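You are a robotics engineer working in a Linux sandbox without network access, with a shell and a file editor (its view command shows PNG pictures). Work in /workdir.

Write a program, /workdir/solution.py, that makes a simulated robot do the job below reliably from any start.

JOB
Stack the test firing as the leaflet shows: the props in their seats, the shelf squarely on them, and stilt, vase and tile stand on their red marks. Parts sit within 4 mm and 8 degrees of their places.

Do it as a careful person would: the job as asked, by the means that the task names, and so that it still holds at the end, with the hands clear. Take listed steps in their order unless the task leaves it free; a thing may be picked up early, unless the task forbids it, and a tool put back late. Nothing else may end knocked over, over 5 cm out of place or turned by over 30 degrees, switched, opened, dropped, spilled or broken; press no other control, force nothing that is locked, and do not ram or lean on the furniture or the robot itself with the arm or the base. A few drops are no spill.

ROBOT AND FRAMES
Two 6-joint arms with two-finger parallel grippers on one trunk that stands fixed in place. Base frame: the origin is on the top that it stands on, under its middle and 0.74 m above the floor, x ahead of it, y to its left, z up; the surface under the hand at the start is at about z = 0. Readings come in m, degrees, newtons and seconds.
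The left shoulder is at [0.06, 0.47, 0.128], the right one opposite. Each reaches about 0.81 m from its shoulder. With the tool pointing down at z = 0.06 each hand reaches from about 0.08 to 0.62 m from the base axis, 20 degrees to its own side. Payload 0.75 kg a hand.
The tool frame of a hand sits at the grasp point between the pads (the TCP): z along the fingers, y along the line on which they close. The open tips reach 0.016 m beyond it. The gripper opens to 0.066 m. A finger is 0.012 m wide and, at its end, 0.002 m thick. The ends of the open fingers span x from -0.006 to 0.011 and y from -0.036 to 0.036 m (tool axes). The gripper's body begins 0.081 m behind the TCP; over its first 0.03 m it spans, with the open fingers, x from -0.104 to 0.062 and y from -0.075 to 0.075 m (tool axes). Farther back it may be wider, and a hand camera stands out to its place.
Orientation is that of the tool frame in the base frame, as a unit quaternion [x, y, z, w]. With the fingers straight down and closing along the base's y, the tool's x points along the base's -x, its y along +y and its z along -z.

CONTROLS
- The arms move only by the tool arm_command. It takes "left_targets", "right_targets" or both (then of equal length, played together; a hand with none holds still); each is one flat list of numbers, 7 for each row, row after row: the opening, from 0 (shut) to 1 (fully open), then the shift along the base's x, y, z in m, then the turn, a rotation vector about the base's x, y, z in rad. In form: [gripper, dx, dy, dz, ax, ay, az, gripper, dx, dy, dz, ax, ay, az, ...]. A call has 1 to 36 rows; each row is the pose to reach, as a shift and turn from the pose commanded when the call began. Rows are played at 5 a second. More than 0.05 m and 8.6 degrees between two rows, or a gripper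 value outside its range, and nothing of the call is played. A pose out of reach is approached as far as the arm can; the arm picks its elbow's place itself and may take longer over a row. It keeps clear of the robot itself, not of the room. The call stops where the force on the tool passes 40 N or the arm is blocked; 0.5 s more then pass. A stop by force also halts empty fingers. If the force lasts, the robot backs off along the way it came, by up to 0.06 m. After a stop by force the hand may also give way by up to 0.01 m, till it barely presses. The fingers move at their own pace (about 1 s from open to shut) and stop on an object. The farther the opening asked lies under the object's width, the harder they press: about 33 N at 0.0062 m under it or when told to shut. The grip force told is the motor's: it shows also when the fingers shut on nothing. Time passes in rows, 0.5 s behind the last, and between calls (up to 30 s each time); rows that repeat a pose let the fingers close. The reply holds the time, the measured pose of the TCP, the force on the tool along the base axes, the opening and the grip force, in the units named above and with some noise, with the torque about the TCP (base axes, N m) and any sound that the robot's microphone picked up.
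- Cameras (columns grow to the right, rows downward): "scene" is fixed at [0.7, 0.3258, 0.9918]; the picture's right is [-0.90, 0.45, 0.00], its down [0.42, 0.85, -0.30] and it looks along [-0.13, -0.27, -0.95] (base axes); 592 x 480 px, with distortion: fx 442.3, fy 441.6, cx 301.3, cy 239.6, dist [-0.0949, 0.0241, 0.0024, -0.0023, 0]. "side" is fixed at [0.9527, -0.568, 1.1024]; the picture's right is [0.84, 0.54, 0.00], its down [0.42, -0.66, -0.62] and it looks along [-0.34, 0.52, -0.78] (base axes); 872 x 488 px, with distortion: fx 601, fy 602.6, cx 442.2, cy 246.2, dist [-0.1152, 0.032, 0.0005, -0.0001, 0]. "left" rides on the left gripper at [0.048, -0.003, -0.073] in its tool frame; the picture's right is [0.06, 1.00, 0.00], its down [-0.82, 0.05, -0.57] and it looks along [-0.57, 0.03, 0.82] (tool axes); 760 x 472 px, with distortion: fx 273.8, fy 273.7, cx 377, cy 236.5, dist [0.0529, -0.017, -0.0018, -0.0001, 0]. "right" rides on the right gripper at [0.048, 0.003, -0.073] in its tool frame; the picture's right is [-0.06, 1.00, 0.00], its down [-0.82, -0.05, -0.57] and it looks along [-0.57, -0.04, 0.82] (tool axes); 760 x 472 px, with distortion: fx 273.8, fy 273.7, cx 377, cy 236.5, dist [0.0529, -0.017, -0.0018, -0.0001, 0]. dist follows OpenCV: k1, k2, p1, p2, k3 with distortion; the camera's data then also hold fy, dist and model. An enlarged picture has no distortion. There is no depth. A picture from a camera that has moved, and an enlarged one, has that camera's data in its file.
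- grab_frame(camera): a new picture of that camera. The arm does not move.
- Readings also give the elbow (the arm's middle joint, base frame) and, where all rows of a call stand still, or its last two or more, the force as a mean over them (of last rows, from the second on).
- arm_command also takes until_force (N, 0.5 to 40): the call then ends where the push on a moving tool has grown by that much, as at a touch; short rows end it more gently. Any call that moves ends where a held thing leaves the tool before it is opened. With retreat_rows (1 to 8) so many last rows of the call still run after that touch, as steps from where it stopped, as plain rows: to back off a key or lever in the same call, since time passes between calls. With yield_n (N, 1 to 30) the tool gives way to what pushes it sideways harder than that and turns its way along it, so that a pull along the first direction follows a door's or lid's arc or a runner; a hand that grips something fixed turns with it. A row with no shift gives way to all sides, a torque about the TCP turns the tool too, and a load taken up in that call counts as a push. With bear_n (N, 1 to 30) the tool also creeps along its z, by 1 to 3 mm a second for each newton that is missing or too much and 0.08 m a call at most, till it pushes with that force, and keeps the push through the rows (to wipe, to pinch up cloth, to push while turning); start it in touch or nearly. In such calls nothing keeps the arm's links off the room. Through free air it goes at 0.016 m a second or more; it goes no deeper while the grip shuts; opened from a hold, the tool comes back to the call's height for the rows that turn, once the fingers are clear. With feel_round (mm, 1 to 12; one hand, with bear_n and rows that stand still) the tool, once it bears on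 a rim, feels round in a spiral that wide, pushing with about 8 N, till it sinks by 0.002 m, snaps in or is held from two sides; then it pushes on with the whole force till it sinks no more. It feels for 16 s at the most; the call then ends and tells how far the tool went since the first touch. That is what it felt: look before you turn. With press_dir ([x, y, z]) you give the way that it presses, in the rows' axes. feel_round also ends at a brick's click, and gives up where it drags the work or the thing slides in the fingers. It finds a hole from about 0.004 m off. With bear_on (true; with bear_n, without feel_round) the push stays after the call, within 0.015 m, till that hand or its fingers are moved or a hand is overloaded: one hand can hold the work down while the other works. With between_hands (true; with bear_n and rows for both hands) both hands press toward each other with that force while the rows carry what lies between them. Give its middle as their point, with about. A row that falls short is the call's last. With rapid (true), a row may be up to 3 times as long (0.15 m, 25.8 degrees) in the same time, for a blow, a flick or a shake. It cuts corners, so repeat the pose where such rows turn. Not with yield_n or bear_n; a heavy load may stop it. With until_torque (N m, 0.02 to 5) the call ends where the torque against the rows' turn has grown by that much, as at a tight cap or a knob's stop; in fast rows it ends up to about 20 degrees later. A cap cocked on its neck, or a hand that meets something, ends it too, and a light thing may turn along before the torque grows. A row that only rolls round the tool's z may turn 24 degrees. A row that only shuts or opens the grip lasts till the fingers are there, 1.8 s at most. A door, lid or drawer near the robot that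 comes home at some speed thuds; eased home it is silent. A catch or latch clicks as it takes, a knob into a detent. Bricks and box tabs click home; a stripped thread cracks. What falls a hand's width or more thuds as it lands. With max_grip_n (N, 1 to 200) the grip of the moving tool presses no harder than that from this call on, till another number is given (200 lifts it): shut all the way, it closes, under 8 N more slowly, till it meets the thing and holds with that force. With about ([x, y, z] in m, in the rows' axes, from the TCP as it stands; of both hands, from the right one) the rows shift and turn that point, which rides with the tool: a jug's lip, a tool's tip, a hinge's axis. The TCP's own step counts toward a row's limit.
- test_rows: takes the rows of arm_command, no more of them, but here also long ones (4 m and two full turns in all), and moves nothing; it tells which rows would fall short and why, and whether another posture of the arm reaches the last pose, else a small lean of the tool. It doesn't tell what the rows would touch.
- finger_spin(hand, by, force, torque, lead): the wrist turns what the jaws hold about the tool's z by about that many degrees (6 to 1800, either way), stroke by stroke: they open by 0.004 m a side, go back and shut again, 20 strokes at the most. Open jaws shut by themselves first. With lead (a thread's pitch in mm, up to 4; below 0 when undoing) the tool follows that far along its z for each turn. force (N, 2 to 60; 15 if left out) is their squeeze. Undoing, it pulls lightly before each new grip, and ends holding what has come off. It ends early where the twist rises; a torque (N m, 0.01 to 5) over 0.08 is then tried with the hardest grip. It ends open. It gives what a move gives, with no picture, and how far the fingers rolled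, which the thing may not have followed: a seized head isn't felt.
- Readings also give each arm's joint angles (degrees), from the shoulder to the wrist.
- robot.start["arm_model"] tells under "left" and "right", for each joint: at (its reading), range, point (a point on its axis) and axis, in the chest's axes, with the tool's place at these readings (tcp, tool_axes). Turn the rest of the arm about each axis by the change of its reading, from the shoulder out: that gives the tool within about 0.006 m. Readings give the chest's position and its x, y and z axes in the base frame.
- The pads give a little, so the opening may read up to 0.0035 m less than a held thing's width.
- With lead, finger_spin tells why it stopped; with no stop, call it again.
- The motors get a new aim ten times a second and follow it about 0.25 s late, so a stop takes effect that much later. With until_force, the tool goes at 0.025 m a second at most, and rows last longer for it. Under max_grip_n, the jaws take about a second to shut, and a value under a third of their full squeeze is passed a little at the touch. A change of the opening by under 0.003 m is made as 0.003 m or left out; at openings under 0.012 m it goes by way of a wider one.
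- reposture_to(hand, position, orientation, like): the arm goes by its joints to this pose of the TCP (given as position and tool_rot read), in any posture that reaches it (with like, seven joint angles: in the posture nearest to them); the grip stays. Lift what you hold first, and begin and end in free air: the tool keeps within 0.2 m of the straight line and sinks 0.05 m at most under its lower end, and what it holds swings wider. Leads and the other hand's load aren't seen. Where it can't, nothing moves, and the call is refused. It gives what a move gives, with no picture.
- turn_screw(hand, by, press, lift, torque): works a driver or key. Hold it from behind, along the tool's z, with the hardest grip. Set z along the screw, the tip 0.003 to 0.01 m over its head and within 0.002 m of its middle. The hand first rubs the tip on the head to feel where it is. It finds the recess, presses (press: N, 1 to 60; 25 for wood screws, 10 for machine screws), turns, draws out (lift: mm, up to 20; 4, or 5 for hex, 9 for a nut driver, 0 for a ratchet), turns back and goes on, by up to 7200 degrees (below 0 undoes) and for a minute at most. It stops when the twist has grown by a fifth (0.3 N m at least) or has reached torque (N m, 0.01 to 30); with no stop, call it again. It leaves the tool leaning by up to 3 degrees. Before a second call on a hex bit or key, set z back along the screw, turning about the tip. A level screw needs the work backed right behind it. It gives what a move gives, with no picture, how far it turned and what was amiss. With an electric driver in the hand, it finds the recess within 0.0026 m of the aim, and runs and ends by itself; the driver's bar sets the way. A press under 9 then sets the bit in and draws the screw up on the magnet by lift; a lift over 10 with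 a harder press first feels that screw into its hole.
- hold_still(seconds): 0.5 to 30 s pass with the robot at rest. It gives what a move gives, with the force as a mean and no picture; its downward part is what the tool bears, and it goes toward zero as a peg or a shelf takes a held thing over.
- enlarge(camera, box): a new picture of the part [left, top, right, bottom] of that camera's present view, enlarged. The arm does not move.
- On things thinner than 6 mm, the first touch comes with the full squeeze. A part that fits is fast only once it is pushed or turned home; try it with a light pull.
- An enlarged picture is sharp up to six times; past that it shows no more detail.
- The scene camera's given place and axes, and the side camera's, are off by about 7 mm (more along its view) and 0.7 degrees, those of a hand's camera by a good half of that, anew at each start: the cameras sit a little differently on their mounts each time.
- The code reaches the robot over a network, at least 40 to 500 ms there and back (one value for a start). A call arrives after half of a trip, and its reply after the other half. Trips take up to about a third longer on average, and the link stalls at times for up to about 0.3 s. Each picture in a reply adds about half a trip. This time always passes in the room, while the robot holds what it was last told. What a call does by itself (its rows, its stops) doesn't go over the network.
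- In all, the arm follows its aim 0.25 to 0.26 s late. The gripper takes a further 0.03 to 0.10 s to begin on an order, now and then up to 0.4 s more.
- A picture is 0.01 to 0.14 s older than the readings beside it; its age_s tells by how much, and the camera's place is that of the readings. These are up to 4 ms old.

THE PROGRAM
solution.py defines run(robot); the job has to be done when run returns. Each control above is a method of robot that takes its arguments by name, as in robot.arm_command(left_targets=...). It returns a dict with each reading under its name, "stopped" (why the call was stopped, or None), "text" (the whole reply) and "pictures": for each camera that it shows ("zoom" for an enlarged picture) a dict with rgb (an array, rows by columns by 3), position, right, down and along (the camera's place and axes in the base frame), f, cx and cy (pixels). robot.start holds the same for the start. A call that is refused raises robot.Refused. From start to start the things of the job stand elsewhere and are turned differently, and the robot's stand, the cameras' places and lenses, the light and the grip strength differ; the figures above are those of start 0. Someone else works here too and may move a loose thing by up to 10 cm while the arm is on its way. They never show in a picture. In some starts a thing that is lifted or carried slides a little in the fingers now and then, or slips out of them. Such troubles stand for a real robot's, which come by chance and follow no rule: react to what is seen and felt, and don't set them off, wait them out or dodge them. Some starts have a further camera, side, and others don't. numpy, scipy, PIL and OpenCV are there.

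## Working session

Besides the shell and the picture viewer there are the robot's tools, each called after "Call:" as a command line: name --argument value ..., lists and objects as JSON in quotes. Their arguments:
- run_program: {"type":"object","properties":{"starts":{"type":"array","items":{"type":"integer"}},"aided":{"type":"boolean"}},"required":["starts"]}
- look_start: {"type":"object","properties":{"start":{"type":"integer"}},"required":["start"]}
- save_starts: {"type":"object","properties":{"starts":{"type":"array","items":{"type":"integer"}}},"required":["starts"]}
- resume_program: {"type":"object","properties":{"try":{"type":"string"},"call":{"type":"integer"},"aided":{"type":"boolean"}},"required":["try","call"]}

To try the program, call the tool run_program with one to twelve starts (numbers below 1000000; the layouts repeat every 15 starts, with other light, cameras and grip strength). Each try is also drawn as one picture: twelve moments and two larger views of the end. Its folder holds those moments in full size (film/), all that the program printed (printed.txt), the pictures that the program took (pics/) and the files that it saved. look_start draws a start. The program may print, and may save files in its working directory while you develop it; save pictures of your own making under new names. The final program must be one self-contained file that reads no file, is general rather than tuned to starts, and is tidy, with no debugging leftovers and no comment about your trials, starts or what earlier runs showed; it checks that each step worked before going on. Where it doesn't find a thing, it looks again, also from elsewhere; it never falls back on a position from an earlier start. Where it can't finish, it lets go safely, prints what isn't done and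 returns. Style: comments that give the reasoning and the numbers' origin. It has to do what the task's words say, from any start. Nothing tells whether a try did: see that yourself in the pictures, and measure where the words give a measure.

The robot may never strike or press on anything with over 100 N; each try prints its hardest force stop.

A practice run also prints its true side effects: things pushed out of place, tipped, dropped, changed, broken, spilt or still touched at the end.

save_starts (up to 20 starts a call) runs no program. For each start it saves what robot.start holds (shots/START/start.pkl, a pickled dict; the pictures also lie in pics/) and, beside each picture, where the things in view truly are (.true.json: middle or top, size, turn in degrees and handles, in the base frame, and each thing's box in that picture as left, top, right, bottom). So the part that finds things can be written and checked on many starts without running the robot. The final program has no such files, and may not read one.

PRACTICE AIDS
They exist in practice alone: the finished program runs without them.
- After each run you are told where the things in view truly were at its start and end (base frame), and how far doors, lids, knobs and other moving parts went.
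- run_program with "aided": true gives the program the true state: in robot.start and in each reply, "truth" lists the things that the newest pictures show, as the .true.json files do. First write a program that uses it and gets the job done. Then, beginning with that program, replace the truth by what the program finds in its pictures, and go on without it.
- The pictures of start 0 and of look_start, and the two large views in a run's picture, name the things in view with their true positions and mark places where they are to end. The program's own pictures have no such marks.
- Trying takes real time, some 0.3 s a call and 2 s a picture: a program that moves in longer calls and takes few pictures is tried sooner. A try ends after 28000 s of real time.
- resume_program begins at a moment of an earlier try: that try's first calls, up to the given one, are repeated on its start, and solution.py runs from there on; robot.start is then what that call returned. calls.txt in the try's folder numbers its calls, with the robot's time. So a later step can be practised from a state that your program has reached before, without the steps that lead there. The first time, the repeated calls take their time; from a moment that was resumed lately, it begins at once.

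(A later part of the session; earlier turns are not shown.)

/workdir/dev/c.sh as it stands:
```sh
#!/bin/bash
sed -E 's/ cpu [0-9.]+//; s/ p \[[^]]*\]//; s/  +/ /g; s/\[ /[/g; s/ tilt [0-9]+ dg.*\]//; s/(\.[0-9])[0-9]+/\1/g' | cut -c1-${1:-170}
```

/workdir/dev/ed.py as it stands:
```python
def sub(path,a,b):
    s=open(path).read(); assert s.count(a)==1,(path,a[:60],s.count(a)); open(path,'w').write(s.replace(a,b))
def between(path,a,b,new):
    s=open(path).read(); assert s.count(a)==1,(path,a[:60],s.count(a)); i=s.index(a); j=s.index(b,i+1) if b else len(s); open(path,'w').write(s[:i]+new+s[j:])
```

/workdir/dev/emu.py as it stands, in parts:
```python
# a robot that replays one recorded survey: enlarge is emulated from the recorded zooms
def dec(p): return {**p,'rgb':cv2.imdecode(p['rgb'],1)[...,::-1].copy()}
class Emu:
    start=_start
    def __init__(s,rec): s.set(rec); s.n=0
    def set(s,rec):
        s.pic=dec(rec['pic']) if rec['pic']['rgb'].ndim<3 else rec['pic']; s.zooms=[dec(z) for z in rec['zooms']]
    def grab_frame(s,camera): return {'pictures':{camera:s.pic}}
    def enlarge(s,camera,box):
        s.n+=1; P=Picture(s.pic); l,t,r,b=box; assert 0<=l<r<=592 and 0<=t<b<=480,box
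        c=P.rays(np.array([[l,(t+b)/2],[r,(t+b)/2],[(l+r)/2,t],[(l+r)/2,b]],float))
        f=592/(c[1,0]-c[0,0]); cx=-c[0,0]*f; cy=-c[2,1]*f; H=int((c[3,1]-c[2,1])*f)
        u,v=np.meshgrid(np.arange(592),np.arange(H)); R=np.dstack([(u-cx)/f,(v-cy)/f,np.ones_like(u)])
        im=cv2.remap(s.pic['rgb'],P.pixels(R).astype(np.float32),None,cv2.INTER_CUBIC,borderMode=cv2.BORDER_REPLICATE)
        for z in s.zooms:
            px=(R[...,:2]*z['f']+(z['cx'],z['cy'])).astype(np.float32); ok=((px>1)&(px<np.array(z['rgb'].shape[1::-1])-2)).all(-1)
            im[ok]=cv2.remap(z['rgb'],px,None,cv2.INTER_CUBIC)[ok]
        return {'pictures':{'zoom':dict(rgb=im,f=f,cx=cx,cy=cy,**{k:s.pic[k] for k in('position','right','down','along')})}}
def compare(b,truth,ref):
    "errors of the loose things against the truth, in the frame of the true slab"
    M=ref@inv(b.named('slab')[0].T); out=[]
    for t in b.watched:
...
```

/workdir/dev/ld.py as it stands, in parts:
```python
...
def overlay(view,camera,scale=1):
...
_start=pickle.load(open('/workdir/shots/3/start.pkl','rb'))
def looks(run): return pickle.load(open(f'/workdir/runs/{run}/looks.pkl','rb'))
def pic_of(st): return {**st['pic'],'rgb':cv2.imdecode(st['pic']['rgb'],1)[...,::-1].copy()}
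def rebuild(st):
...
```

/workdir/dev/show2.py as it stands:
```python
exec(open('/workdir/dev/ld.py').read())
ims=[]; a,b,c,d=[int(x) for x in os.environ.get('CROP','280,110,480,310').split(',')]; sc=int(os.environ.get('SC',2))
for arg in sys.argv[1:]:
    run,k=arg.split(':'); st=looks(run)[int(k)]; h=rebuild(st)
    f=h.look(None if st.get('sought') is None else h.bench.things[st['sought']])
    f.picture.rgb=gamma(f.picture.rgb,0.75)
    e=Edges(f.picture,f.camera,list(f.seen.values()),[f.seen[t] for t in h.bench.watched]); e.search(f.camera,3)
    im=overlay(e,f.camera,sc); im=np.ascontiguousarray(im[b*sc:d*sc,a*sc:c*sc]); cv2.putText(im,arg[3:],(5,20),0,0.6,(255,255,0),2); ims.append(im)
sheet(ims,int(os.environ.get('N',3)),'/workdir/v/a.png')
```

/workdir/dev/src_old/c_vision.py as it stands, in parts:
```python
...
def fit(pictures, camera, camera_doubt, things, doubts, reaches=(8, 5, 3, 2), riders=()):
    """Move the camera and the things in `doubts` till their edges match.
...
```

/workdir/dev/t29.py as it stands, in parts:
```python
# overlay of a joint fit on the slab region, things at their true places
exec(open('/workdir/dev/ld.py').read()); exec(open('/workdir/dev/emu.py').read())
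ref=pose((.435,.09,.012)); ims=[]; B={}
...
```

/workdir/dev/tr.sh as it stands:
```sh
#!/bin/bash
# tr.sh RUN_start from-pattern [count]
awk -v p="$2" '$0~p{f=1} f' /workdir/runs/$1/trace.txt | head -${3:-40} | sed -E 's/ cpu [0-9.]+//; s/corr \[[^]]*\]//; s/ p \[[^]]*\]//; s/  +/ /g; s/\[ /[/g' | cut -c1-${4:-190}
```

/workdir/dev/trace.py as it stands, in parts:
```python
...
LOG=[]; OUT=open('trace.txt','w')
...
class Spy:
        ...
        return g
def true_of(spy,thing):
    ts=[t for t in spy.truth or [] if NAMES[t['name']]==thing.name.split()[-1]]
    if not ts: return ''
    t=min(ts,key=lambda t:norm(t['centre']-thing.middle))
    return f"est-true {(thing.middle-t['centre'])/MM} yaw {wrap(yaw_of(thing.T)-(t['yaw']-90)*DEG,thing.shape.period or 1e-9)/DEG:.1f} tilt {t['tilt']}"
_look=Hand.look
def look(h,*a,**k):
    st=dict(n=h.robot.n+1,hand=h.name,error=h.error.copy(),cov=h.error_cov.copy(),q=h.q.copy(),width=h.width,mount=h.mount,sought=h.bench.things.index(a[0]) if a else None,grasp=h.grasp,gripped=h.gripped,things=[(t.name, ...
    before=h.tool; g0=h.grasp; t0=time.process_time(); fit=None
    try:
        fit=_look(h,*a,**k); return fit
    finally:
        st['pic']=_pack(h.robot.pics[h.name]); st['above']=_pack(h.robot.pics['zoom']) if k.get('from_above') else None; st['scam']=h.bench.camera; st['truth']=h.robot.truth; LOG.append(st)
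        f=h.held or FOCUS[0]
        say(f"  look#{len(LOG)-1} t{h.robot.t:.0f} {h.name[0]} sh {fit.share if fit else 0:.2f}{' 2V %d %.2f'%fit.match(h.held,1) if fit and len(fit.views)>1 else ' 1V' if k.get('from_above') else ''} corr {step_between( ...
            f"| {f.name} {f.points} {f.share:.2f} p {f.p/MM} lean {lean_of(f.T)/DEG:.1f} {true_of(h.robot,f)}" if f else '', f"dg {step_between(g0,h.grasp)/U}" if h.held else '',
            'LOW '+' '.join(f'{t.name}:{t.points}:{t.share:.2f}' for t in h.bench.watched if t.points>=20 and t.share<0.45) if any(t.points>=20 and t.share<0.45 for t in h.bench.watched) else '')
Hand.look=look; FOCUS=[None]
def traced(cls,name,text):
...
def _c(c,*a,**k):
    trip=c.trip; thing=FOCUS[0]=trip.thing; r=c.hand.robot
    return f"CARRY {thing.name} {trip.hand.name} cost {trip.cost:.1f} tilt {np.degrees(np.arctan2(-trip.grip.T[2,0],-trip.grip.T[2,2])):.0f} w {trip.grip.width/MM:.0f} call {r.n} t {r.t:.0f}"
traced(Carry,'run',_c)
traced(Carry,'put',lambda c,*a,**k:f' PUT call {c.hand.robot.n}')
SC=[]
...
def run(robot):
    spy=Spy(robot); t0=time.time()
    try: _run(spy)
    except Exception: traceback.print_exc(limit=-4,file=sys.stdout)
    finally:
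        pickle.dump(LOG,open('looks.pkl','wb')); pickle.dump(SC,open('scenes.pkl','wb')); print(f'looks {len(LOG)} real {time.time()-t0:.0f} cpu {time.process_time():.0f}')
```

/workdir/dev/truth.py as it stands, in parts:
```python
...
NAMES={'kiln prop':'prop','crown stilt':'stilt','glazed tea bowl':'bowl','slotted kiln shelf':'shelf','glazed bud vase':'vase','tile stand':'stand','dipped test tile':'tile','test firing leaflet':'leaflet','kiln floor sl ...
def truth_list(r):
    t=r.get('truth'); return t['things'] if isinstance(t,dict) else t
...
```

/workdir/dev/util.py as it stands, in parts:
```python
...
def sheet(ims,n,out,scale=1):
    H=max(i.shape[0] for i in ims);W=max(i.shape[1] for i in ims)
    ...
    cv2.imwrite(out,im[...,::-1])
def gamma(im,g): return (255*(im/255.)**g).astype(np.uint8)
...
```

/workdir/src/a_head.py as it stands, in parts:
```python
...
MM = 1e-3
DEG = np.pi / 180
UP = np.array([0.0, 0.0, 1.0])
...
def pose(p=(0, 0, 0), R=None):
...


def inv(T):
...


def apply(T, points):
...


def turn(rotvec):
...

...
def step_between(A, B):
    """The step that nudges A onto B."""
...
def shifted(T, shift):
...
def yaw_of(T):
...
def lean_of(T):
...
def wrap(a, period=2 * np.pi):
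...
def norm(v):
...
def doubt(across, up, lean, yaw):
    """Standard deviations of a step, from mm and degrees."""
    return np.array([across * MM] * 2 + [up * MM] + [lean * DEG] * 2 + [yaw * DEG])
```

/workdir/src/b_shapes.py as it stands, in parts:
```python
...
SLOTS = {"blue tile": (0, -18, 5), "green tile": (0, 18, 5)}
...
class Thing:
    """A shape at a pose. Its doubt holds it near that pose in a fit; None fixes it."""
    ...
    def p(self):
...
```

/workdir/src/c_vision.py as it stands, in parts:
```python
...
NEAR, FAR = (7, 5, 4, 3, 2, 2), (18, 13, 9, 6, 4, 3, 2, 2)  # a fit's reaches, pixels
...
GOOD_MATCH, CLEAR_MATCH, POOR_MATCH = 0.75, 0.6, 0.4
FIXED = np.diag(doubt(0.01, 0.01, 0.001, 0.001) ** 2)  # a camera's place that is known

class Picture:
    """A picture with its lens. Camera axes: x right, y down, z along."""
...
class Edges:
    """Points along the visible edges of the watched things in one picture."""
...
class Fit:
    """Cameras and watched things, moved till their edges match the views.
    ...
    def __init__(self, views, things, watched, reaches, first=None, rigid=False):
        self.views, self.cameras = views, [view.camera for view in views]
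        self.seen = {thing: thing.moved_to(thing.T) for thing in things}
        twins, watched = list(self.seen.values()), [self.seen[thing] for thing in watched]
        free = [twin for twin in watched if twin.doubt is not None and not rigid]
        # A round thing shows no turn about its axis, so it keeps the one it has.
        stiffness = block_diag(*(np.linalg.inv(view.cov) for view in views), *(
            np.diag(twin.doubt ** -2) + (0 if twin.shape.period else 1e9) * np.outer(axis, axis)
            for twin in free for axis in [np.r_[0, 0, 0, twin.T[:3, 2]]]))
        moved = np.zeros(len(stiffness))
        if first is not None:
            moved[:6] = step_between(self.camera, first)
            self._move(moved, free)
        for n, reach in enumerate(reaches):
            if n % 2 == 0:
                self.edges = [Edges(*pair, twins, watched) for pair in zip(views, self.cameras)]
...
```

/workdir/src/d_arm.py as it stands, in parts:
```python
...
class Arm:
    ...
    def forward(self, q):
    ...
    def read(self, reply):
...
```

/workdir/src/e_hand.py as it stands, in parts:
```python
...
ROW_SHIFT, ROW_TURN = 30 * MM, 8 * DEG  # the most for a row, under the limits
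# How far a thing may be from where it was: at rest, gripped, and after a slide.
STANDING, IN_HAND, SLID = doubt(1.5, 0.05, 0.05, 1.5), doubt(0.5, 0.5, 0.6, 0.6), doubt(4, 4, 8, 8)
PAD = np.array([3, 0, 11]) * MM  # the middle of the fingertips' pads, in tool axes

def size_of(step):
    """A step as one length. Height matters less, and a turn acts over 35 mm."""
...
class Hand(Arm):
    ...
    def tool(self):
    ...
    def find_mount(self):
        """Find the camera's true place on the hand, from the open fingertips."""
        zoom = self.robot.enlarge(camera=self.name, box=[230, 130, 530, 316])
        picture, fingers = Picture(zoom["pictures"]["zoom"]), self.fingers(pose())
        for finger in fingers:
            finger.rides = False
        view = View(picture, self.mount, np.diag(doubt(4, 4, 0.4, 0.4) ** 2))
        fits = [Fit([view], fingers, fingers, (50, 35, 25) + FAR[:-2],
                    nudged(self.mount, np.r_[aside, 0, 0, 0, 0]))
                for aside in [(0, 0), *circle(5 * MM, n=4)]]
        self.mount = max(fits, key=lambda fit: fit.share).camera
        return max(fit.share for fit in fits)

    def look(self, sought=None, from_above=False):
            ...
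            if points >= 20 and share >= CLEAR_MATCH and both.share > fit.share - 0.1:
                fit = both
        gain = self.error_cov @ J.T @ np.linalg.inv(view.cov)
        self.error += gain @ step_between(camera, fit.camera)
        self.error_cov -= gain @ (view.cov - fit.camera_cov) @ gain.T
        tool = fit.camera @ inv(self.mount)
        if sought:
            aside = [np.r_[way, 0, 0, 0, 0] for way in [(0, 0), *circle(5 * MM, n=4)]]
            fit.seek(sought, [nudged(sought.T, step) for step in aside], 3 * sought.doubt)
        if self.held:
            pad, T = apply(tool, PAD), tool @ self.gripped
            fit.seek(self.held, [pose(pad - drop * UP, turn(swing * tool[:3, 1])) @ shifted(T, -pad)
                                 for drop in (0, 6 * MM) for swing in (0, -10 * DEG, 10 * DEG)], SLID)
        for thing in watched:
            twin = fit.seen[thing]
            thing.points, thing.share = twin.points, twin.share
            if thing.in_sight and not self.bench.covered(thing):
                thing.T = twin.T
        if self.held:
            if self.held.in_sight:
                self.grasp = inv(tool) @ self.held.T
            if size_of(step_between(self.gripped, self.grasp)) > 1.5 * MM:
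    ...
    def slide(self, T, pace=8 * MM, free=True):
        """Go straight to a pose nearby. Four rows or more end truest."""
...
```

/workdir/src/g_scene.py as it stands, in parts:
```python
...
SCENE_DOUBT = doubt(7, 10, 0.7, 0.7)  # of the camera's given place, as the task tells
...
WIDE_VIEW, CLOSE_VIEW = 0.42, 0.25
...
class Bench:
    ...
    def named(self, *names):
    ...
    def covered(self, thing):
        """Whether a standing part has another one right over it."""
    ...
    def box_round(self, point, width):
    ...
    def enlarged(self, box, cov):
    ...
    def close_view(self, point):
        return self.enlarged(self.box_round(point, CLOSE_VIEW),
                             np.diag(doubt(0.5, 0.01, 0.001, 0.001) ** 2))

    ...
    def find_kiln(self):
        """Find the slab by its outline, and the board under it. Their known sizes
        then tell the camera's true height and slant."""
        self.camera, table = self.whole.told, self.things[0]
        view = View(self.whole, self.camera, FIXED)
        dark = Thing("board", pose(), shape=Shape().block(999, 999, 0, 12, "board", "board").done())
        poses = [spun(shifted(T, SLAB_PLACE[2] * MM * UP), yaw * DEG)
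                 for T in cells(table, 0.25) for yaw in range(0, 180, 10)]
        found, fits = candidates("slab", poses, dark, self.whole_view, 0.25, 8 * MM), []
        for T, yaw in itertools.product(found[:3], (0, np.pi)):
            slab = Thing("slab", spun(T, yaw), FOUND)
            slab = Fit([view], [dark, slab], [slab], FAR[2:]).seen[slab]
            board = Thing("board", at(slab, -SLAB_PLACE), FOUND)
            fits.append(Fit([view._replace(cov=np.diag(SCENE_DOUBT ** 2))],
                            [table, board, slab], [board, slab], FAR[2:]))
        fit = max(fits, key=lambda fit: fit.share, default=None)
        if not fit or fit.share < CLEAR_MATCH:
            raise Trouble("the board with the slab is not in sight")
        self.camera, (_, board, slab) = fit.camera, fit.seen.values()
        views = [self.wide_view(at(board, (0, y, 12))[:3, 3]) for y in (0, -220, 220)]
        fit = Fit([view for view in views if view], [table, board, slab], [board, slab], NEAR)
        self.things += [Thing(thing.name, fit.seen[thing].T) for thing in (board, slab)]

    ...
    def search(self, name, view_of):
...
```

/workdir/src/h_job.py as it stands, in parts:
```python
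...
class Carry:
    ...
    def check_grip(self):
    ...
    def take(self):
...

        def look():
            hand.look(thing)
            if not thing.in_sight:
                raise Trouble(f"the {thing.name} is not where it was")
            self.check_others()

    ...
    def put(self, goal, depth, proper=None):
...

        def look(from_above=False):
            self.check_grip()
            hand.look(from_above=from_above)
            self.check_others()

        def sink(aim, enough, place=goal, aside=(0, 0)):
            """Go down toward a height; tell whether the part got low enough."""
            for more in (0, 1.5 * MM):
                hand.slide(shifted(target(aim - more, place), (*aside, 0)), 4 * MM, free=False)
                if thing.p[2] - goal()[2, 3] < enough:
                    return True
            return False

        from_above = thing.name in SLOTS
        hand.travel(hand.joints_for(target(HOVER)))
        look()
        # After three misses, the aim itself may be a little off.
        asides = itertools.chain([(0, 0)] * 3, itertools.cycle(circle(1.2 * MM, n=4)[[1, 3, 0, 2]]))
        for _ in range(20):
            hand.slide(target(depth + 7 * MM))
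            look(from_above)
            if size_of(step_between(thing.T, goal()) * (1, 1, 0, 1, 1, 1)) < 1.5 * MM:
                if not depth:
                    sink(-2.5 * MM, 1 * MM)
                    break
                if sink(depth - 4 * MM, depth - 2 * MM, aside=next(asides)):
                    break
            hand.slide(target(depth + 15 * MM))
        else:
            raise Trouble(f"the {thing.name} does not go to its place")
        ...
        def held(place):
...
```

```bash
cd /workdir; dev/tr.sh 031_start7 "CARRY stand" 52 250 | grep -v -E 'travel' | sed 's/LOW leaflet[^ ]*//' | dev/c.sh 150
```

```text
CARRY stand right cost 4.0 tilt 50 w 26 call 289 t 560
 fingers 44 -> 43.9 moved [-0.4 -0.1 -0.3 0. 0. 0. ] F [3. -0.8 1.5]
 look#72 t570 r sh 0.8 | stand 102 0.9 lean 0.0 est-true [5.9 1.1 -0.0] yaw 0.5 tilt 0 
 look#73 t574 r sh 0.8 | stand 68 0.8 lean 0.0 est-true [6.2 1.6 -0.0] yaw 0.3 tilt 0 
 slide [-0.5 20. -14.7] miss [-1. 0.5 0.7 -0. -0.1 0.1] Fz 0.7
 look#74 t577 r sh 0.8 | stand 68 0.6 lean 0.0 est-true [6.3 1.4 -0.0] yaw 0.1 tilt 0 
 slide [1.1 8.4 -8.4] miss [0.3 0.8 1.4 0.2 -0. 0. ] Fz 1.7
 fingers 0 -> 25.6 moved [0.8 0.3 -0.1 0.0 -0.1 -0.2] F [-4.3 -2.8 1.1]
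 look#75 t581 r sh 0.8 | stand 48 0.7 lean 0.0 est-true [6.3 1.5 -0.0] yaw 0.7 tilt 0 
 slide [0. 0. 22.] miss [-0.6 0.5 -1.6 0.1 0.1 -0.1] Fz -4.4
 PUT call 300
 look#76 t590 r sh 0.9 | stand 54 0.9 lean 3.8 est-true [1.3 -0.4 2.9] yaw 4.2 
 slide [-2.7 2.1 -16.9] miss [-0.6 -0.1 -2.2 -0.2 0.6 -0. ] Fz -3.2
 look#77 t593 r sh 0.9 | stand 56 0.7 lean 0.5 est-true [1.6 -0.3 3.1] yaw 4.2 
 slide [0. 0.6 -7.6] miss [0.7 0. 7.3 0.6 -0.1 -0.2] Fz 2.7
 slide [-0.6 0.2 -8.7] miss [0.4 1.3 6.3 1. -0.2 -0.1] Fz 4.7
 look#78 t598 r sh 0.9 | stand 58 0.9 lean 0.4 est-true [2.4 -0.7 0.5] yaw 2.5 
 fingers 44 -> 43.6 moved [-0.3 -0.1 -3.5 -0.3 0.1 0.0] F [-1.6 -2.2 3.2]
 slide [-2. -25.6 23.8] miss [1. -1. 0.5 0.2 -0.1 -0. ] Fz -0.2
 look#79 t603 r sh 0.9 | stand 79 0.9 lean 0.4 est-true [3.5 0.4 0.3] yaw 1.1 tilt 0 
SURVEY#10 z1 missing [] new [] prop[-46.9 -0.7] prop[42.1 -61.8] prop[42.5 61.6] shelf[0.9 -0. ] bowl[19.3 -1.2] stand[44. 2.1] stilt[18.9 -0.5] vase[
CARRY stand left cost 1.1 tilt -10 w 26 call 315 t 615
 fingers 44 -> 44.6 moved [-3.3 0.8 0.3 -0.1 0.1 0.1] F [-0.7 0.2 0.2]
 look#80 t627 l sh 0.8 | stand 181 0.8 lean 0.0 est-true [3.6 1.3 0.0] yaw 0.8 tilt 0 
 slide [-1.9 -5.3 -20.7] miss [0.7 1.5 -1.7 0.2 -0.1 -0.1] Fz 1.9
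 look#81 t630 l sh 0.8 | stand 213 0.8 lean 0.0 est-true [3.6 1.5 0.0] yaw 0.8 tilt 0 
 slide [-0.7 -3.6 -9.9] miss [0.3 0.7 0.6 -0.3 -0. 0.3] Fz 2.9
 fingers 0 -> 25.2 moved [-0.8 0.4 -0.8 0.0 0.1 -0.0] F [-3.4 3.7 1.1]
 look#82 t634 l sh 0.8 | stand 208 0.8 lean 0.0 est-true [3.3 1.8 0.0] yaw 0.8 tilt 0 
 slide [0. 0. 22.] miss [-0.6 0.9 -2.2 0.2 0.2 0.2] Fz -3.4
 PUT call 325
 look#83 t639 l sh 0.9 | stand 208 0.9 lean 0.1 est-true [3.4 1.6 -0.0] yaw 0.2 
 slide [0.2 0.2 -11.9] miss [0.2 -0.4 1.2 -0. -0.1 -0.1] Fz 1.4
 look#84 t641 l sh 0.9 | stand 208 0.8 lean 0.2 est-true [3.9 1.4 -0.1] yaw 1.1 
 slide [-0.3 0.5 -10.3] miss [0.3 -0.5 2.4 -0.1 -0.3 -0.2] Fz 2.1
 look#85 t644 l sh 0.8 | stand 208 0.8 lean 0.3 est-true [4.1 1.4 -0.0] yaw 0.1 
 fingers 44 -> 44.3 moved [-0.4 0.1 -0.1 -0.0 0.2 -0.0] F [6.7 -6.5 2.1]
 slide [-0.1 6.4 34.4] miss [-0.2 0.3 0.2 -0.2 0. 0.1] Fz -3.8
 look#86 t650 l sh 0.9 | stand 177 0.9 lean 0.5 est-true [3.9 1.6 -0.2] yaw 0.6 tilt 0 
SURVEY#11 z1 missing [] new [] prop[-46.9 -0.7] prop[42.1 -61.8] prop[42.5 61.6] shelf[0.9 0. ] bowl[19.3 -1.2] stand[43.4 0. ] stilt[18.9 -0.5] vase[
CARRY green tile right cost 4.5 tilt 70 w 7 call 339 t 659
 fingers 25 -> 25.6 moved [-1.8 -0.8 -0.2 -0.3 -0. -0.3] F [0.8 -1. 0.3]
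 look#87 t672 r sh 0.7 | green tile 55 0.9 lean 0.0 est-true [6.2 -0.5 -0.0] yaw 1.0 tilt 0 
```

```bash
cd /workdir; cat > /tmp/e.py <<'E'
exec(open('/workdir/dev/ed.py').read())
L='/workdir/dev/ld.py'
between(L,"def pic_of(st)",None,'''def dec(p): return {**p,'rgb':cv2.imdecode(p['rgb'],1)[...,::-1].copy()}
def pic_of(st): return dec(st['pic'])
def rebuild(st):
    class R:
        start=_start
        def grab_frame(camera): return {'pictures':{camera:pic_of(st)}}
        def enlarge(camera,box): return {'pictures':{'zoom':dec(st['above'])}}
    b=Bench(R); b.things=[Thing(n,T.copy(),d,None,r) for n,T,d,r in st['things']]; b.camera=st.get('scam'); b.whole=Picture(_start['pictures']['scene'])
    h=Hand(R,st['hand'],b); h.error,h.error_cov,h.told,h.width,h.mount,h.grasp=st['error'].copy(),st['cov'].copy(),h.forward(st['q']),st['width'],st['mount'],st['grasp']
    h.gripped=st.get('gripped',h.grasp)
    h.held=next((t for t in b.things if t.rides),None)
    return h
def replay(st,**k):
    h=rebuild(st); k.setdefault('from_above',st.get('above') is not None)
    return h,h.look(None if st.get('sought') is None else h.bench.things[st['sought']],**k)
def drawn(h,f,k=0,sc=2):
    v=f.views[k]; v.picture.rgb=gamma(v.picture.rgb,0.75)
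    e=Edges(v,f.cameras[k],list(f.seen.values()),[f.seen[t] for t in h.bench.watched]); e.search(f.cameras[k],3)
    return overlay(e,f.cameras[k],sc)
''')
open('/workdir/dev/show2.py','w').write('''exec(open('/workdir/dev/ld.py').read())
ims=[]; a,b,c,d=[int(x) for x in os.environ.get('CROP','235,90,525,330').split(',')]; sc=int(os.environ.get('SC',2))
for arg in sys.argv[1:]:
    run,k=arg.split(':'); st=looks(run)[int(k)]; h,f=replay(st)
    im=np.ascontiguousarray(drawn(h,f,0,sc)[b*sc:d*sc,a*sc:c*sc]); cv2.putText(im,arg[3:],(5,20),0,0.6,(255,255,0),2); ims.append(im)
    if len(f.views)>1 and os.environ.get('TOP'): ims.append(drawn(h,f,1,1))
sheet(ims,int(os.environ.get('N',2)),'/workdir/v/a.png')
''')
sub('/workdir/dev/emu.py',"def dec(p): return {**p,'rgb':cv2.imdecode(p['rgb'],1)[...,::-1].copy()}\n","")
T='/workdir/dev/trace.py'
between(T,"def true_of(spy,thing):","_look=Hand.look",'''def true_of(h,thing):
    spy=h.robot; s=[t for t in truth_list(spy.start) if t['name']=='kiln floor slab'][0]
    T=pose((*s['centre'][:2],0.012))@inv(h.bench.named('slab')[0].T)@thing.T; m=apply(T,thing.shape.middle)
    ts=[t for t in spy.truth or [] if NAMES[t['name']]==thing.name.split()[-1]]
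    if not ts: return ''
    t=min(ts,key=lambda t:norm(t['centre']-m))
    return f"e {((m-t['centre'])/MM).round(1)} {wrap(yaw_of(T)-(t['yaw']-90)*DEG,thing.shape.period or 1e-9)/DEG:.1f} tl {t.get('tilt')}"
GOAL=[None]
def extra(h):
    if not (h.held and GOAL[0]): return ''
    b=[t for t in h.bench.named('shelf','stand','stilt') if not t.rides and norm(t.p-GOAL[0]()[:3,3])<0.06]
    return f"off {(step_between(GOAL[0](),h.held.T)/U).round(1)}"+(f" B {true_of(h,max(b,key=lambda t:t.p[2]))}" if b else '')
''')
sub(T,"""p {f.p/MM} lean {lean_of(f.T)/DEG:.1f} {true_of(h.robot,f)}" if f else '', f"dg {step_between(g0,h.grasp)/U}" if h.held else '',""","""{true_of(h,f) if AIDED[0] else ''}" if f else '', extra(h) if AIDED[0] else '', f"DG {(step_between(g0,h.grasp)/U).round(1)}" if h.held and size_of(step_between(g0,h.grasp))>1.2*MM else '',""")
sub(T,"for t in h.bench.watched if t.points>=20 and t.share<0.45) if any(t.points>=20 and t.share<0.45 for t in h.bench.watched) else '')","for t in low) if (low:=[t for t in h.bench.watched if t.points>=20 and t.share<0.45 and t.name!='leaflet' and not h.bench.covered(t)]) else '')")
sub(T,"traced(Carry,'put',lambda c,*a,**k:f' PUT call {c.hand.robot.n}')","traced(Carry,'put',lambda c,goal,*a,**k:GOAL.__setitem__(0,goal) or f' PUT call {c.hand.robot.n}')")
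sub(T,"    trip=c.trip;","    GOAL[0]=None; trip=c.trip;")
sub(T,"    spy=Spy(robot);","    AIDED[0]='truth' in robot.start; spy=Spy(robot);")
sub(T,"LOG=[];","AIDED=[0]; LOG=[];")
E
python /tmp/e.py; python dev/show2.py 031_start7:{75,76,77,78}; sed -n '/look#76/p' runs/031_start7/trace.txt
```

```text
  look#76 t590 r sh 0.93 corr [ 0.8  -0.44  0.05  0.13  0.07 -0.04] cpu 0.5 | stand 54 0.94 p [481.31  90.15 136.98] lean 3.8 est-true [ 1.37 -0.45  2.96] yaw 4.2 tilt 0 dg [-1.06  2.18 -3.04 -3.45 -3.58 -1.98] 
```

View /workdir/v/a.png

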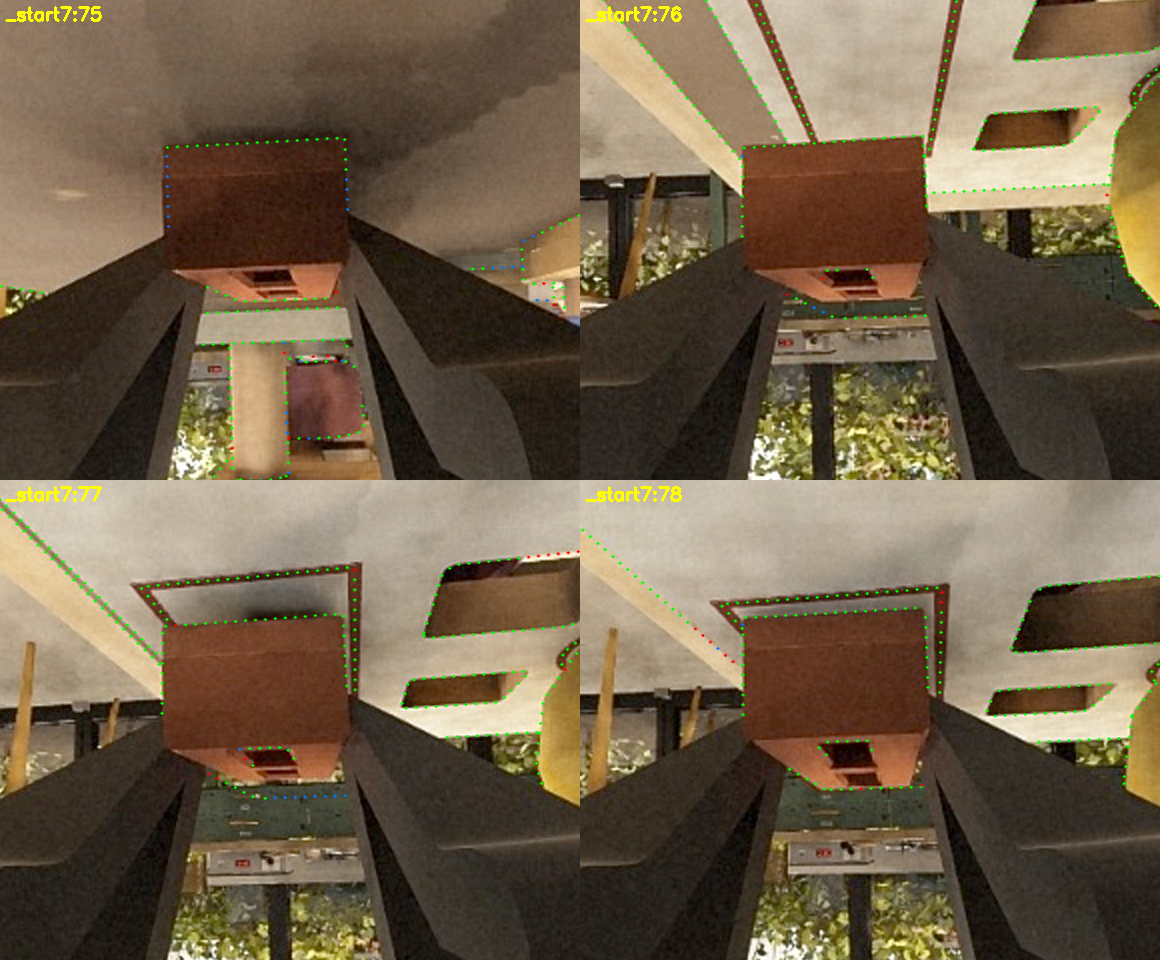

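```bash
cd /workdir; cat > /tmp/e.py <<'E'
exec(open('/workdir/dev/ed.py').read())
import re
V='/workdir/src/c_vision.py'; H='/workdir/src/e_hand.py'; A='/workdir/src/a_head.py'; G='/workdir/src/g_scene.py'; J='/workdir/src/h_job.py'
sub(A,'''    """Standard deviations of a step, from mm and degrees."""
    return np.array([across * MM] * 2 + [up * MM] + [lean * DEG] * 2 + [yaw * DEG])''','''    """The covariance of a step, from standard deviations in mm and degrees."""
    return np.diag([across * MM] * 2 + [up * MM] + [lean * DEG] * 2 + [yaw * DEG]) ** 2''')
sub(V,"FIXED = np.diag(doubt(0.01, 0.01, 0.001, 0.001) ** 2)","FIXED = doubt(0.01, 0.01, 0.001, 0.001)")
sub(V,"np.diag(twin.doubt ** -2) +","np.linalg.inv(twin.doubt) +")
sub(H,"np.diag(doubt(4, 4, 0.4, 0.4) ** 2)","doubt(4, 4, 0.4, 0.4)")
sub(H,"3 * sought.doubt","9 * sought.doubt")
sub(G,"""        return self.enlarged(self.box_round(point, CLOSE_VIEW),
                             np.diag(doubt(0.5, 0.01, 0.001, 0.001) ** 2))""","""        return self.enlarged(self.box_round(point, CLOSE_VIEW), doubt(0.5, 0.01, 0.001, 0.001))""")
sub(G,"""            fits.append(Fit([view._replace(cov=np.diag(SCENE_DOUBT ** 2))],
                            [table, board, slab], [board, slab], FAR[2:]))""","""            fits.append(Fit([view._replace(cov=SCENE_DOUBT)], [table, board, slab],
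                            [board, slab], FAR[2:]))""")
sub(H,"""# How far a thing may be from where it was: at rest, gripped, and after a slide.
STANDING, IN_HAND, SLID = doubt(1.5, 0.05, 0.05, 1.5), doubt(0.5, 0.5, 0.6, 0.6), doubt(4, 4, 8, 8)
""","""# How far a thing may be from where it was: at rest, and gripped. If it slides, it
# stays in the plane of the pads, so that doubt is in tool axes.
STANDING, IN_HAND = doubt(1.5, 0.05, 0.05, 1.5), doubt(0.5, 0.5, 0.6, 0.6)
SLID = np.diag([4 * MM, 0.2 * MM, 4 * MM, 0.2 * DEG, 8 * DEG, 0.2 * DEG]) ** 2
""")
sub(H,"""            pad, T = apply(tool, PAD), tool @ self.gripped
            fit.seek(self.held, [pose(pad - drop * UP, turn(swing * tool[:3, 1])) @ shifted(T, -pad)
                                 for drop in (0, 6 * MM) for swing in (0, -10 * DEG, 10 * DEG)], SLID)
""","""            pad, T, both = apply(tool, PAD), tool @ self.gripped, block_diag(*[tool[:3, :3]] * 2)
            slides = [pose(pad - drop * UP, turn(swing * tool[:3, 1])) @ shifted(T, -pad)
                      for drop in (0, 6 * MM) for swing in (0, -10 * DEG, 10 * DEG)]
            fit.seek(self.held, slides, both @ SLID @ both.T)
""")
sub(J,"""        def look(from_above=False):
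            self.check_grip()
            hand.look(from_above=from_above)
""","""        def look():
            self.check_grip()
            hand.look(from_above=True)
""")
sub(J,"        from_above = thing.name in SLOTS\n","")
s=open(J).read().replace("look(from_above)\n","look()\n"); open(J,'w').write(s)
sub('/workdir/dev/ld.py',"b.things=[Thing(n,T.copy(),d,None,r)","b.things=[Thing(n,T.copy(),d if d is None or d.ndim==2 else np.diag(d**2),None,r)")
E
python /tmp/e.py; cat > dev/t25.py <<'E'
# replay the looks with a held thing; list adopted slides
exec(open('/workdir/dev/ld.py').read())
_s=Fit.seek; N=[0,0]
def seek(f,t,g,sp):
    a=f.seen[t]; _s(f,t,g,sp); b=f.seen[t]
    if t.rides:
        N[0]+=1
        if a is not b: N[1]+=1; R=(f.camera)[:3,:3]; print(cur,t.name,'%d %.2f -> %d %.2f'%(a.points,a.share,b.points,b.share),(step_between(a.T,b.T)/U).round(1),flush=True)
Fit.seek=seek
for run in sys.argv[1:]:
    for k,st in enumerate(looks(run)):
        cur=f'{run}:{k}'
        if any(r for *_,r in st['things']):
            try: replay(st)
            except Trouble as e: print(cur,e)
print(N)
E
python dev/t25.py 031_start7 030_start{1,3,4} > /tmp/o1 & python dev/t25.py 031_start2 030_start{5,6,7,8} > /tmp/o2; wait; cat /tmp/o1 /tmp/o2
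```

```text
031_start7:26 prop 65 0.71 -> 64 0.83 [-0.3 -0.2 -2.5  0.3 -0.5 -0. ]
031_start7:35 prop 78 0.63 -> 79 0.84 [-0.7 -0.6  0.3 -0.4  0.6  0. ]
031_start7:76 stand 49 0.73 -> 56 0.86 [ 0.1 -1.6  2.8  3.5  0.  -0. ]
031_start7:78 stand 60 0.73 -> 59 0.92 [ 0.  -0.6 -1.  -1.8 -0.   0. ]
030_start1:25 prop 61 0.66 -> 60 0.88 [-3.7 -6.2 -2.4 -6.   3.4  0. ]
030_start1:44 prop 64 0.73 -> 64 0.84 [-2.2 -1.8 -2.8 -1.6  1.9 -0. ]
030_start1:80 stand 78 0.67 -> 77 0.82 [ 0.1 -1.8  1.  -0.  -0.1  0.2]
030_start1:83 stand 81 0.67 -> 74 0.78 [ 0.1 -1.3  0.4 -0.5 -0.   0.1]
030_start1:84 stand 81 0.69 -> 76 0.87 [-0.1 -1.3  0.4 -0.5 -0.1  0.2]
030_start1:90 green tile 63 0.76 -> 62 0.90 [ 0.  -1.1  0.2 -0.1 -0.1 -0. ]
030_start1:96 green tile 67 0.63 -> 62 0.82 [-0.   3.8 -1.8 -3.5 -0.2 -0.1]
030_start1:97 the right camera does not show what was expected
030_start3:27 prop 67 0.67 -> 70 0.90 [ 0.1  0.4 -1.7  0.3 -0.2  0. ]
030_start3:39 prop 83 0.66 -> 84 0.77 [-1.  -1.4 -0.1 -1.3  0.9  0. ]
030_start3:40 prop 85 0.61 -> 84 0.80 [-0.5 -0.7  0.2 -0.6  0.5  0.1]
030_start3:46 prop 69 0.84 -> 67 0.97 [ 8.7 -7.3 -1.5 -6.5 -7.7  0.1]
030_start3:56 prop 68 0.75 -> 66 0.97 [ 6.6 -7.7 -1.8 -6.9 -5.8  0.1]
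030_start3:57 prop 68 0.59 -> 67 0.87 [-3.  -8.  -1.6 -7.1  2.6 -0.1]
030_start3:58 prop 68 0.57 -> 69 0.87 [-2.9 -8.  -1.4 -7.2  2.6 -0. ]
030_start3:59 prop 68 0.54 -> 69 0.86 [-3.  -8.  -1.5 -7.2  2.6 -0. ]
030_start3:60 prop 68 0.59 -> 68 0.87 [-3.  -8.  -1.4 -7.2  2.7 -0. ]
030_start3:61 prop 68 0.57 -> 68 0.87 [-2.9 -8.  -1.5 -7.1  2.6 -0. ]
030_start3:62 prop 68 0.53 -> 69 0.83 [-2.9 -8.  -1.5 -7.1  2.6 -0. ]
030_start3:63 prop 68 0.54 -> 72 0.82 [-2.9 -8.  -1.5 -7.1  2.6 -0. ]
030_start3:96 green tile 57 0.79 -> 56 0.95 [-0.2 -1.8 -1.6 -0.6  0.2  0.1]
030_start3:97 green tile 57 0.86 -> 56 1.00 [-0.  -2.2 -1.7 -1.3 -0.   0. ]
030_start3:98 green tile 57 0.86 -> 56 1.00 [ 0.  -2.1 -1.7 -0.9 -0.1 -0. ]
030_start3:99 green tile 56 0.86 -> 56 1.00 [-0.  -2.1 -1.7 -0.9 -0.  -0. ]
030_start3:100 green tile 56 0.86 -> 54 1.00 [-0.  -2.3 -1.9 -1.1 -0.1 -0. ]
030_start3:101 green tile 57 0.86 -> 56 0.98 [ 0.  -2.2 -1.8 -0.9 -0.1 -0. ]
030_start3:108 blue tile 56 0.82 -> 57 0.95 [-0.   0.7  0.2  1.4  0.   0. ]
030_start4:26 prop 71 0.68 -> 66 0.85 [-0.3 -0.1 -2.  -0.2  0.4 -0. ]
030_start4:27 prop 70 0.69 -> 69 0.84 [-0.3 -0.  -2.  -0.1  0.3  0. ]
030_start4:46 prop 65 0.74 -> 65 0.86 [ 8.7 -7.3 -1.  -6.6 -7.8  0.1]
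030_start4:94 green tile 47 0.85 -> 47 1.00 [ 0.1 -3.3 -2.4 -1.1  0.1 -0. ]
030_start4:95 green tile 47 0.85 -> 47 1.00 [ 0.  -3.5 -2.8 -0.8  0.1 -0. ]
030_start4:96 green tile 47 0.85 -> 46 1.00 [ 0.  -3.6 -2.7 -1.   0.1 -0. ]
030_start4:97 green tile 47 0.85 -> 45 1.00 [ 0.  -3.4 -2.4 -1.2  0.1 -0. ]
030_start4:98 green tile 47 0.85 -> 45 1.00 [ 0.  -3.3 -2.2 -1.3  0.1 -0. ]
[205, 38]
031_start2:23 prop 61 0.72 -> 60 0.82 [-0.1 -0.  -1.1 -0.1 -0.1 -0. ]
031_start2:47 prop 57 0.77 -> 60 0.88 [-6.3 -3.5 -1.7 -3.2  5.6  0. ]
031_start2:69 stand 66 0.77 -> 54 0.94 [ 0.1 -1.7  0.5 -0.4  0.1  0. ]
031_start2:70 stand 65 0.74 -> 59 0.88 [-0.1 -1.7  0.6 -0.3  0.  -0. ]
031_start2:71 stand 65 0.68 -> 57 0.86 [-0.1 -2.5  0.7 -0.6  0.1 -0. ]
031_start2:76 green tile 49 0.84 -> 48 1.00 [-0.1 -2.3 -1.6 -0.8  0.1  0. ]
031_start2:77 green tile 49 0.84 -> 48 1.00 [-0.1 -2.2 -1.6 -0.9  0.2  0.1]
030_start5:25 prop 59 0.69 -> 60 0.87 [-0.  -0.1 -2.9 -0.2  0.1  0. ]
030_start5:26 prop 60 0.62 -> 60 0.87 [-7.9  0.  -2.9  0.   7.5  0. ]
030_start5:27 prop 60 0.67 -> 60 0.88 [ 0.6  0.  -2.6 -0.  -0.4  0. ]
030_start5:28 prop 60 0.73 -> 64 0.86 [ 3.4  0.  -2.  -0.  -3.1 -0. ]
030_start5:71 vase 124 0.79 -> 125 0.93 [-0.9  0.1  0.4  0.1  1.4 -0. ]
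030_start5:80 stand 74 0.77 -> 71 0.90 [ 0.1 -2.2  0.8 -0.6  0.1  0.1]
030_start5:81 stand 73 0.74 -> 76 0.86 [ 0.1 -2.3  0.8 -0.6  0.1  0.2]
030_start5:83 stand 55 0.67 -> 66 0.82 [ 0.  -1.9  0.5 -0.4 -0.   0.3]
030_start5:89 green tile 57 0.70 -> 60 0.82 [ 0.   6.1  0.4  9.7 -0.2 -0. ]
030_start6:26 prop 66 0.67 -> 67 0.82 [-0.3 -0.5 -1.8 -0.2 -0.   0. ]
030_start6:27 prop 67 0.61 -> 72 0.83 [-0.1 -0.1 -6.4 -0.  -1.5  0.1]
030_start6:38 prop 82 0.76 -> 82 0.89 [-0.4 -0.4  0.2 -0.3  0.3 -0. ]
030_start6:44 prop 65 0.78 -> 64 1.00 [ 8.2 -6.8 -1.6 -6.  -7.3  0.1]
030_start6:45 prop 66 0.67 -> 66 0.92 [-7.2 -6.1 -1.9 -5.4  6.4 -0.1]
030_start6:46 prop 65 0.66 -> 65 0.94 [-7.2 -6.1 -1.9 -5.4  6.4 -0. ]
030_start6:47 prop 66 0.59 -> 66 0.91 [-7.2 -6.1 -1.8 -5.4  6.4 -0.1]
030_start6:53 prop 62 0.81 -> 61 1.00 [ 5.3 -9.3 -1.3 -8.3 -4.8  0.1]
030_start6:54 prop 62 0.81 -> 61 0.98 [-8.7 -5.1 -1.7 -4.5  7.8 -0. ]
030_start6:55 prop 62 0.79 -> 60 0.97 [-8.8 -5.1 -1.6 -4.5  7.8 -0. ]
030_start6:56 prop 62 0.79 -> 61 0.95 [-8.8 -5.1 -1.5 -4.5  7.8  0. ]
030_start6:57 prop 63 0.79 -> 62 0.95 [-8.4 -4.8 -1.6 -4.4  7.5  0. ]
030_start6:58 prop 64 0.75 -> 63 0.97 [-8.5 -4.9 -1.5 -4.4  7.5  0. ]
030_start6:84 stand 55 0.69 -> 57 0.82 [ 0.2 -1.3  0.3 -0.4  0.1  0. ]
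030_start6:85 stand 54 0.57 -> 57 0.82 [ 0.2 -2.1 -1.1 -3.   0.1  0.1]
030_start6:107 blue tile 59 0.64 -> 60 0.95 [-0.1 -2.3 -0.3  2.3 -0.  -0. ]
030_start7:27 prop 64 0.72 -> 66 0.91 [-0.1 -0.1 -2.1  0.  -0.1 -0. ]
030_start7:39 prop 78 0.69 -> 77 0.84 [-0.9 -0.7  0.6 -0.5  0.6  0. ]
030_start8:25 prop 73 0.71 -> 72 0.86 [-0.2 -0.1 -2.  -0.1  0.1  0. ]
030_start8:26 prop 74 0.77 -> 73 0.90 [-0.1  0.1 -2.2  0.1 -0.1  0. ]
030_start8:27 prop 73 0.63 -> 73 0.90 [ 0.1  0.  -2.1  0.1 -0.3 -0. ]
030_start8:28 prop 73 0.66 -> 73 0.88 [-0.1  0.1 -2.   0.  -0.1  0. ]
030_start8:35 prop 73 0.77 -> 73 0.92 [-1.1 -1.4 -0.  -1.3  1.   0. ]
030_start8:36 prop 73 0.71 -> 73 0.85 [-1.3 -1.6  0.2 -1.4  1.2 -0. ]
030_start8:43 prop 65 0.77 -> 63 1.00 [ 7.9 -6.6 -1.1 -5.9 -7.1  0.1]
030_start8:52 prop 65 0.82 -> 63 1.00 [ 6.5 -7.7 -1.1 -6.9 -5.9  0.1]
030_start8:55 prop 66 0.77 -> 63 0.95 [-3.3 -9.1 -1.7 -8.1  2.9  0. ]
030_start8:79 stand 58 0.78 -> 57 0.96 [ 0.1 -1.3  0.3 -0.4  0.   0.1]
030_start8:100 blue tile 61 0.89 -> 58 1.00 [-0.1  1.3  0.6  2.7  0.1 -0. ]
[235, 45]
```

```bash
cd /workdir; sed -n '/def seek/,/def _move/p' bak/src_0110/c_vision.py; grep -E 'look#(5[0-8]) ' runs/030_start6/trace.txt | cut -c1-220; cat > dev/t30.py <<'E'
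exec(open('/workdir/dev/ld.py').read())
ims=[]; _s=Fit.seek
for arg in sys.argv[1:]:
    run,k=arg.split(':'); st=looks(run)[int(k)]
    for s in (lambda *a:None,_s):
        Fit.seek=s; h,f=replay(st); im=np.ascontiguousarray(drawn(h,f,0,2)[100:640,550:950]); cv2.putText(im,arg[3:],(5,20),0,0.6,(255,255,0),2); ims.append(im)
sheet(ims,4,'/workdir/v/a.png')
E
python dev/t30.py 030_start6:53 030_start8:26 030_start4:95 031_start2:70
```

```text
    def seek(self, thing, guesses, spread):
        """Fit a thing that matches badly anew from some poses; keep what is clearly better."""
        others = [twin for key, twin in self.seen.items() if key is not thing]
        for T in guesses:
            best, guess = self.seen[thing], Thing(thing.name, T, spread)
            if best.share >= GOOD_MATCH:
                break
            guess = Fit(self.picture, self.camera, FIXED, others + [guess], [guess], FAR).seen[guess]
            if guess.share > best.share + 0.1 and guess.points > 0.7 * best.points:
                self.seen[thing] = guess

    def _ride(self, before):
        for twin in self.seen.values():
            if twin.rides:
                twin.T = self.camera @ inv(before) @ twin.T

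    def _slopes(self, twins, free):
        """How each point's miss changes with the steps of camera and things."""
        camera, owner = self.camera, self.edges.owner
        points, pixels, normals = self.edges.place(camera)
        pull = np.c_[normals, -(normals * points[:, :2]).sum(1) / points[:, 2]]
        pull = (pull * self.picture.f[0] / points[:, 2:]) @ camera[:3, :3].T
        world = apply(camera, points)

        def about(T, mine):
            return np.c_[pull, np.cross(world - T[:3, 3], pull)] * mine[:, None]

        stays = np.array([not twin.rides for twin in twins])[owner]
        columns = [-about(camera, stays)] + [about(t.T, owner == twins.index(t)) for t in free]
        return np.hstack(columns), ((self.edges.found - pixels) * normals).sum(1)


def swung(picture, camera, shift):
    """The camera, turned so that what it sees moves by so many pixels."""
    return camera @ pose(R=turn([shift[1] / picture.f[1], -shift[0] / picture.f[0], 0]))


def slid(picture, camera, thing, shift):
    """The thing's pose, moved level so that it shows so many pixels aside."""
    pixel = picture.pixels(apply(inv(camera), thing.middle)) + shift
    ray = camera[:3, :3] @ picture.rays(pixel[None])[0]
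    way = camera[:3, 3] - thing.middle
    return shifted(thing.T, way - ray * way[2] / ray[2])


  look#50 t382 r sh 0.98 corr [-0.48 -0.22 -0.35  0.11  0.15 -0.2 ] cpu 0.2 | prop 75 0.95 p [ 539.77 -204.62   12.  ] lean 0.0 est-true [-0.24  0.39 -0.  ] yaw 0.0 tilt 0  
  look#51 t385 r sh 1.00 corr [0.22 0.25 0.12 0.13 0.   0.01] cpu 0.1 | prop 75 1.00 p [ 539.64 -204.65   12.  ] lean 0.0 est-true [-0.37  0.35 -0.  ] yaw 0.0 tilt 0  
  look#52 t390 r sh 0.95 corr [-0.07 -0.07 -0.08 -0.05  0.03  0.07] cpu 0.2 | prop 82 0.87 p [ 540.24 -204.57   12.  ] lean 0.0 est-true [ 0.23  0.44 -0.  ] yaw 0.0 tilt 0  
  look#53 t392 r sh 0.95 corr [-0.08  0.36  0.31  0.11 -0.03 -0.05] cpu 0.1 | prop 82 0.85 p [ 538.44 -204.34   28.52] lean 0.5 est-true [-0.3   0.69  0.52] yaw 0.0 tilt 1 dg [ 0.01  0.01 -0.01  0.01 -0.01  0.  ] 
  look#54 t399 r sh 0.92 corr [-0.37  0.06  0.34 -0.12 -0.03  0.07] cpu 0.4 | prop 82 0.80 p [475.56  27.33  55.7 ] lean 0.4 est-true [-0.34  0.52 -0.3 ] yaw -0.0 tilt 1 dg [-0.03 -0.    0.03 -0.    0.   -0.  ] 
  look#55 t402 r sh 0.92 corr [ 0.2   0.06 -0.4  -0.03 -0.01  0.03] cpu 0.4 | prop 82 0.80 p [478.86  26.92  50.88] lean 0.1 est-true [-0.14 -0.04 -0.12] yaw 0.0 tilt 0 dg [ 0.01  0.   -0.02  0.    0.    0.  ] 
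  look#56 t406 r sh 0.92 corr [-0.15 -0.13  0.22 -0.04  0.07 -0.06] cpu 0.4 | prop 82 0.79 p [476.36  29.16  52.65] lean 0.3 est-true [ 0.45  0.03 -0.35] yaw 0.0 tilt 0 dg [ 0.    0.    0.01  0.01 -0.    0.  ] 
  look#57 t416 r sh 0.92 corr [-0.16 -0.07  0.18 -0.05  0.03  0.08] cpu 0.4 | prop 83 0.78 p [477.35  27.52  49.45] lean 0.0 est-true [ 0.36  0.51 -0.55] yaw 0.0 tilt 1 dg [ 0.09  0.04  0.05  0.06 -0.17  0.04] 
  look#58 t421 r sh 0.94 corr [ 0.15  0.2  -0.11  0.04 -0.03  0.02] cpu 0.4 | prop 83 0.81 p [477.44  28.21  38.08] lean 0.1 est-true [0.43 0.13 0.08] yaw -0.0 tilt 1 dg [ 0. -0. -0. -0.  0. -0.] 
```

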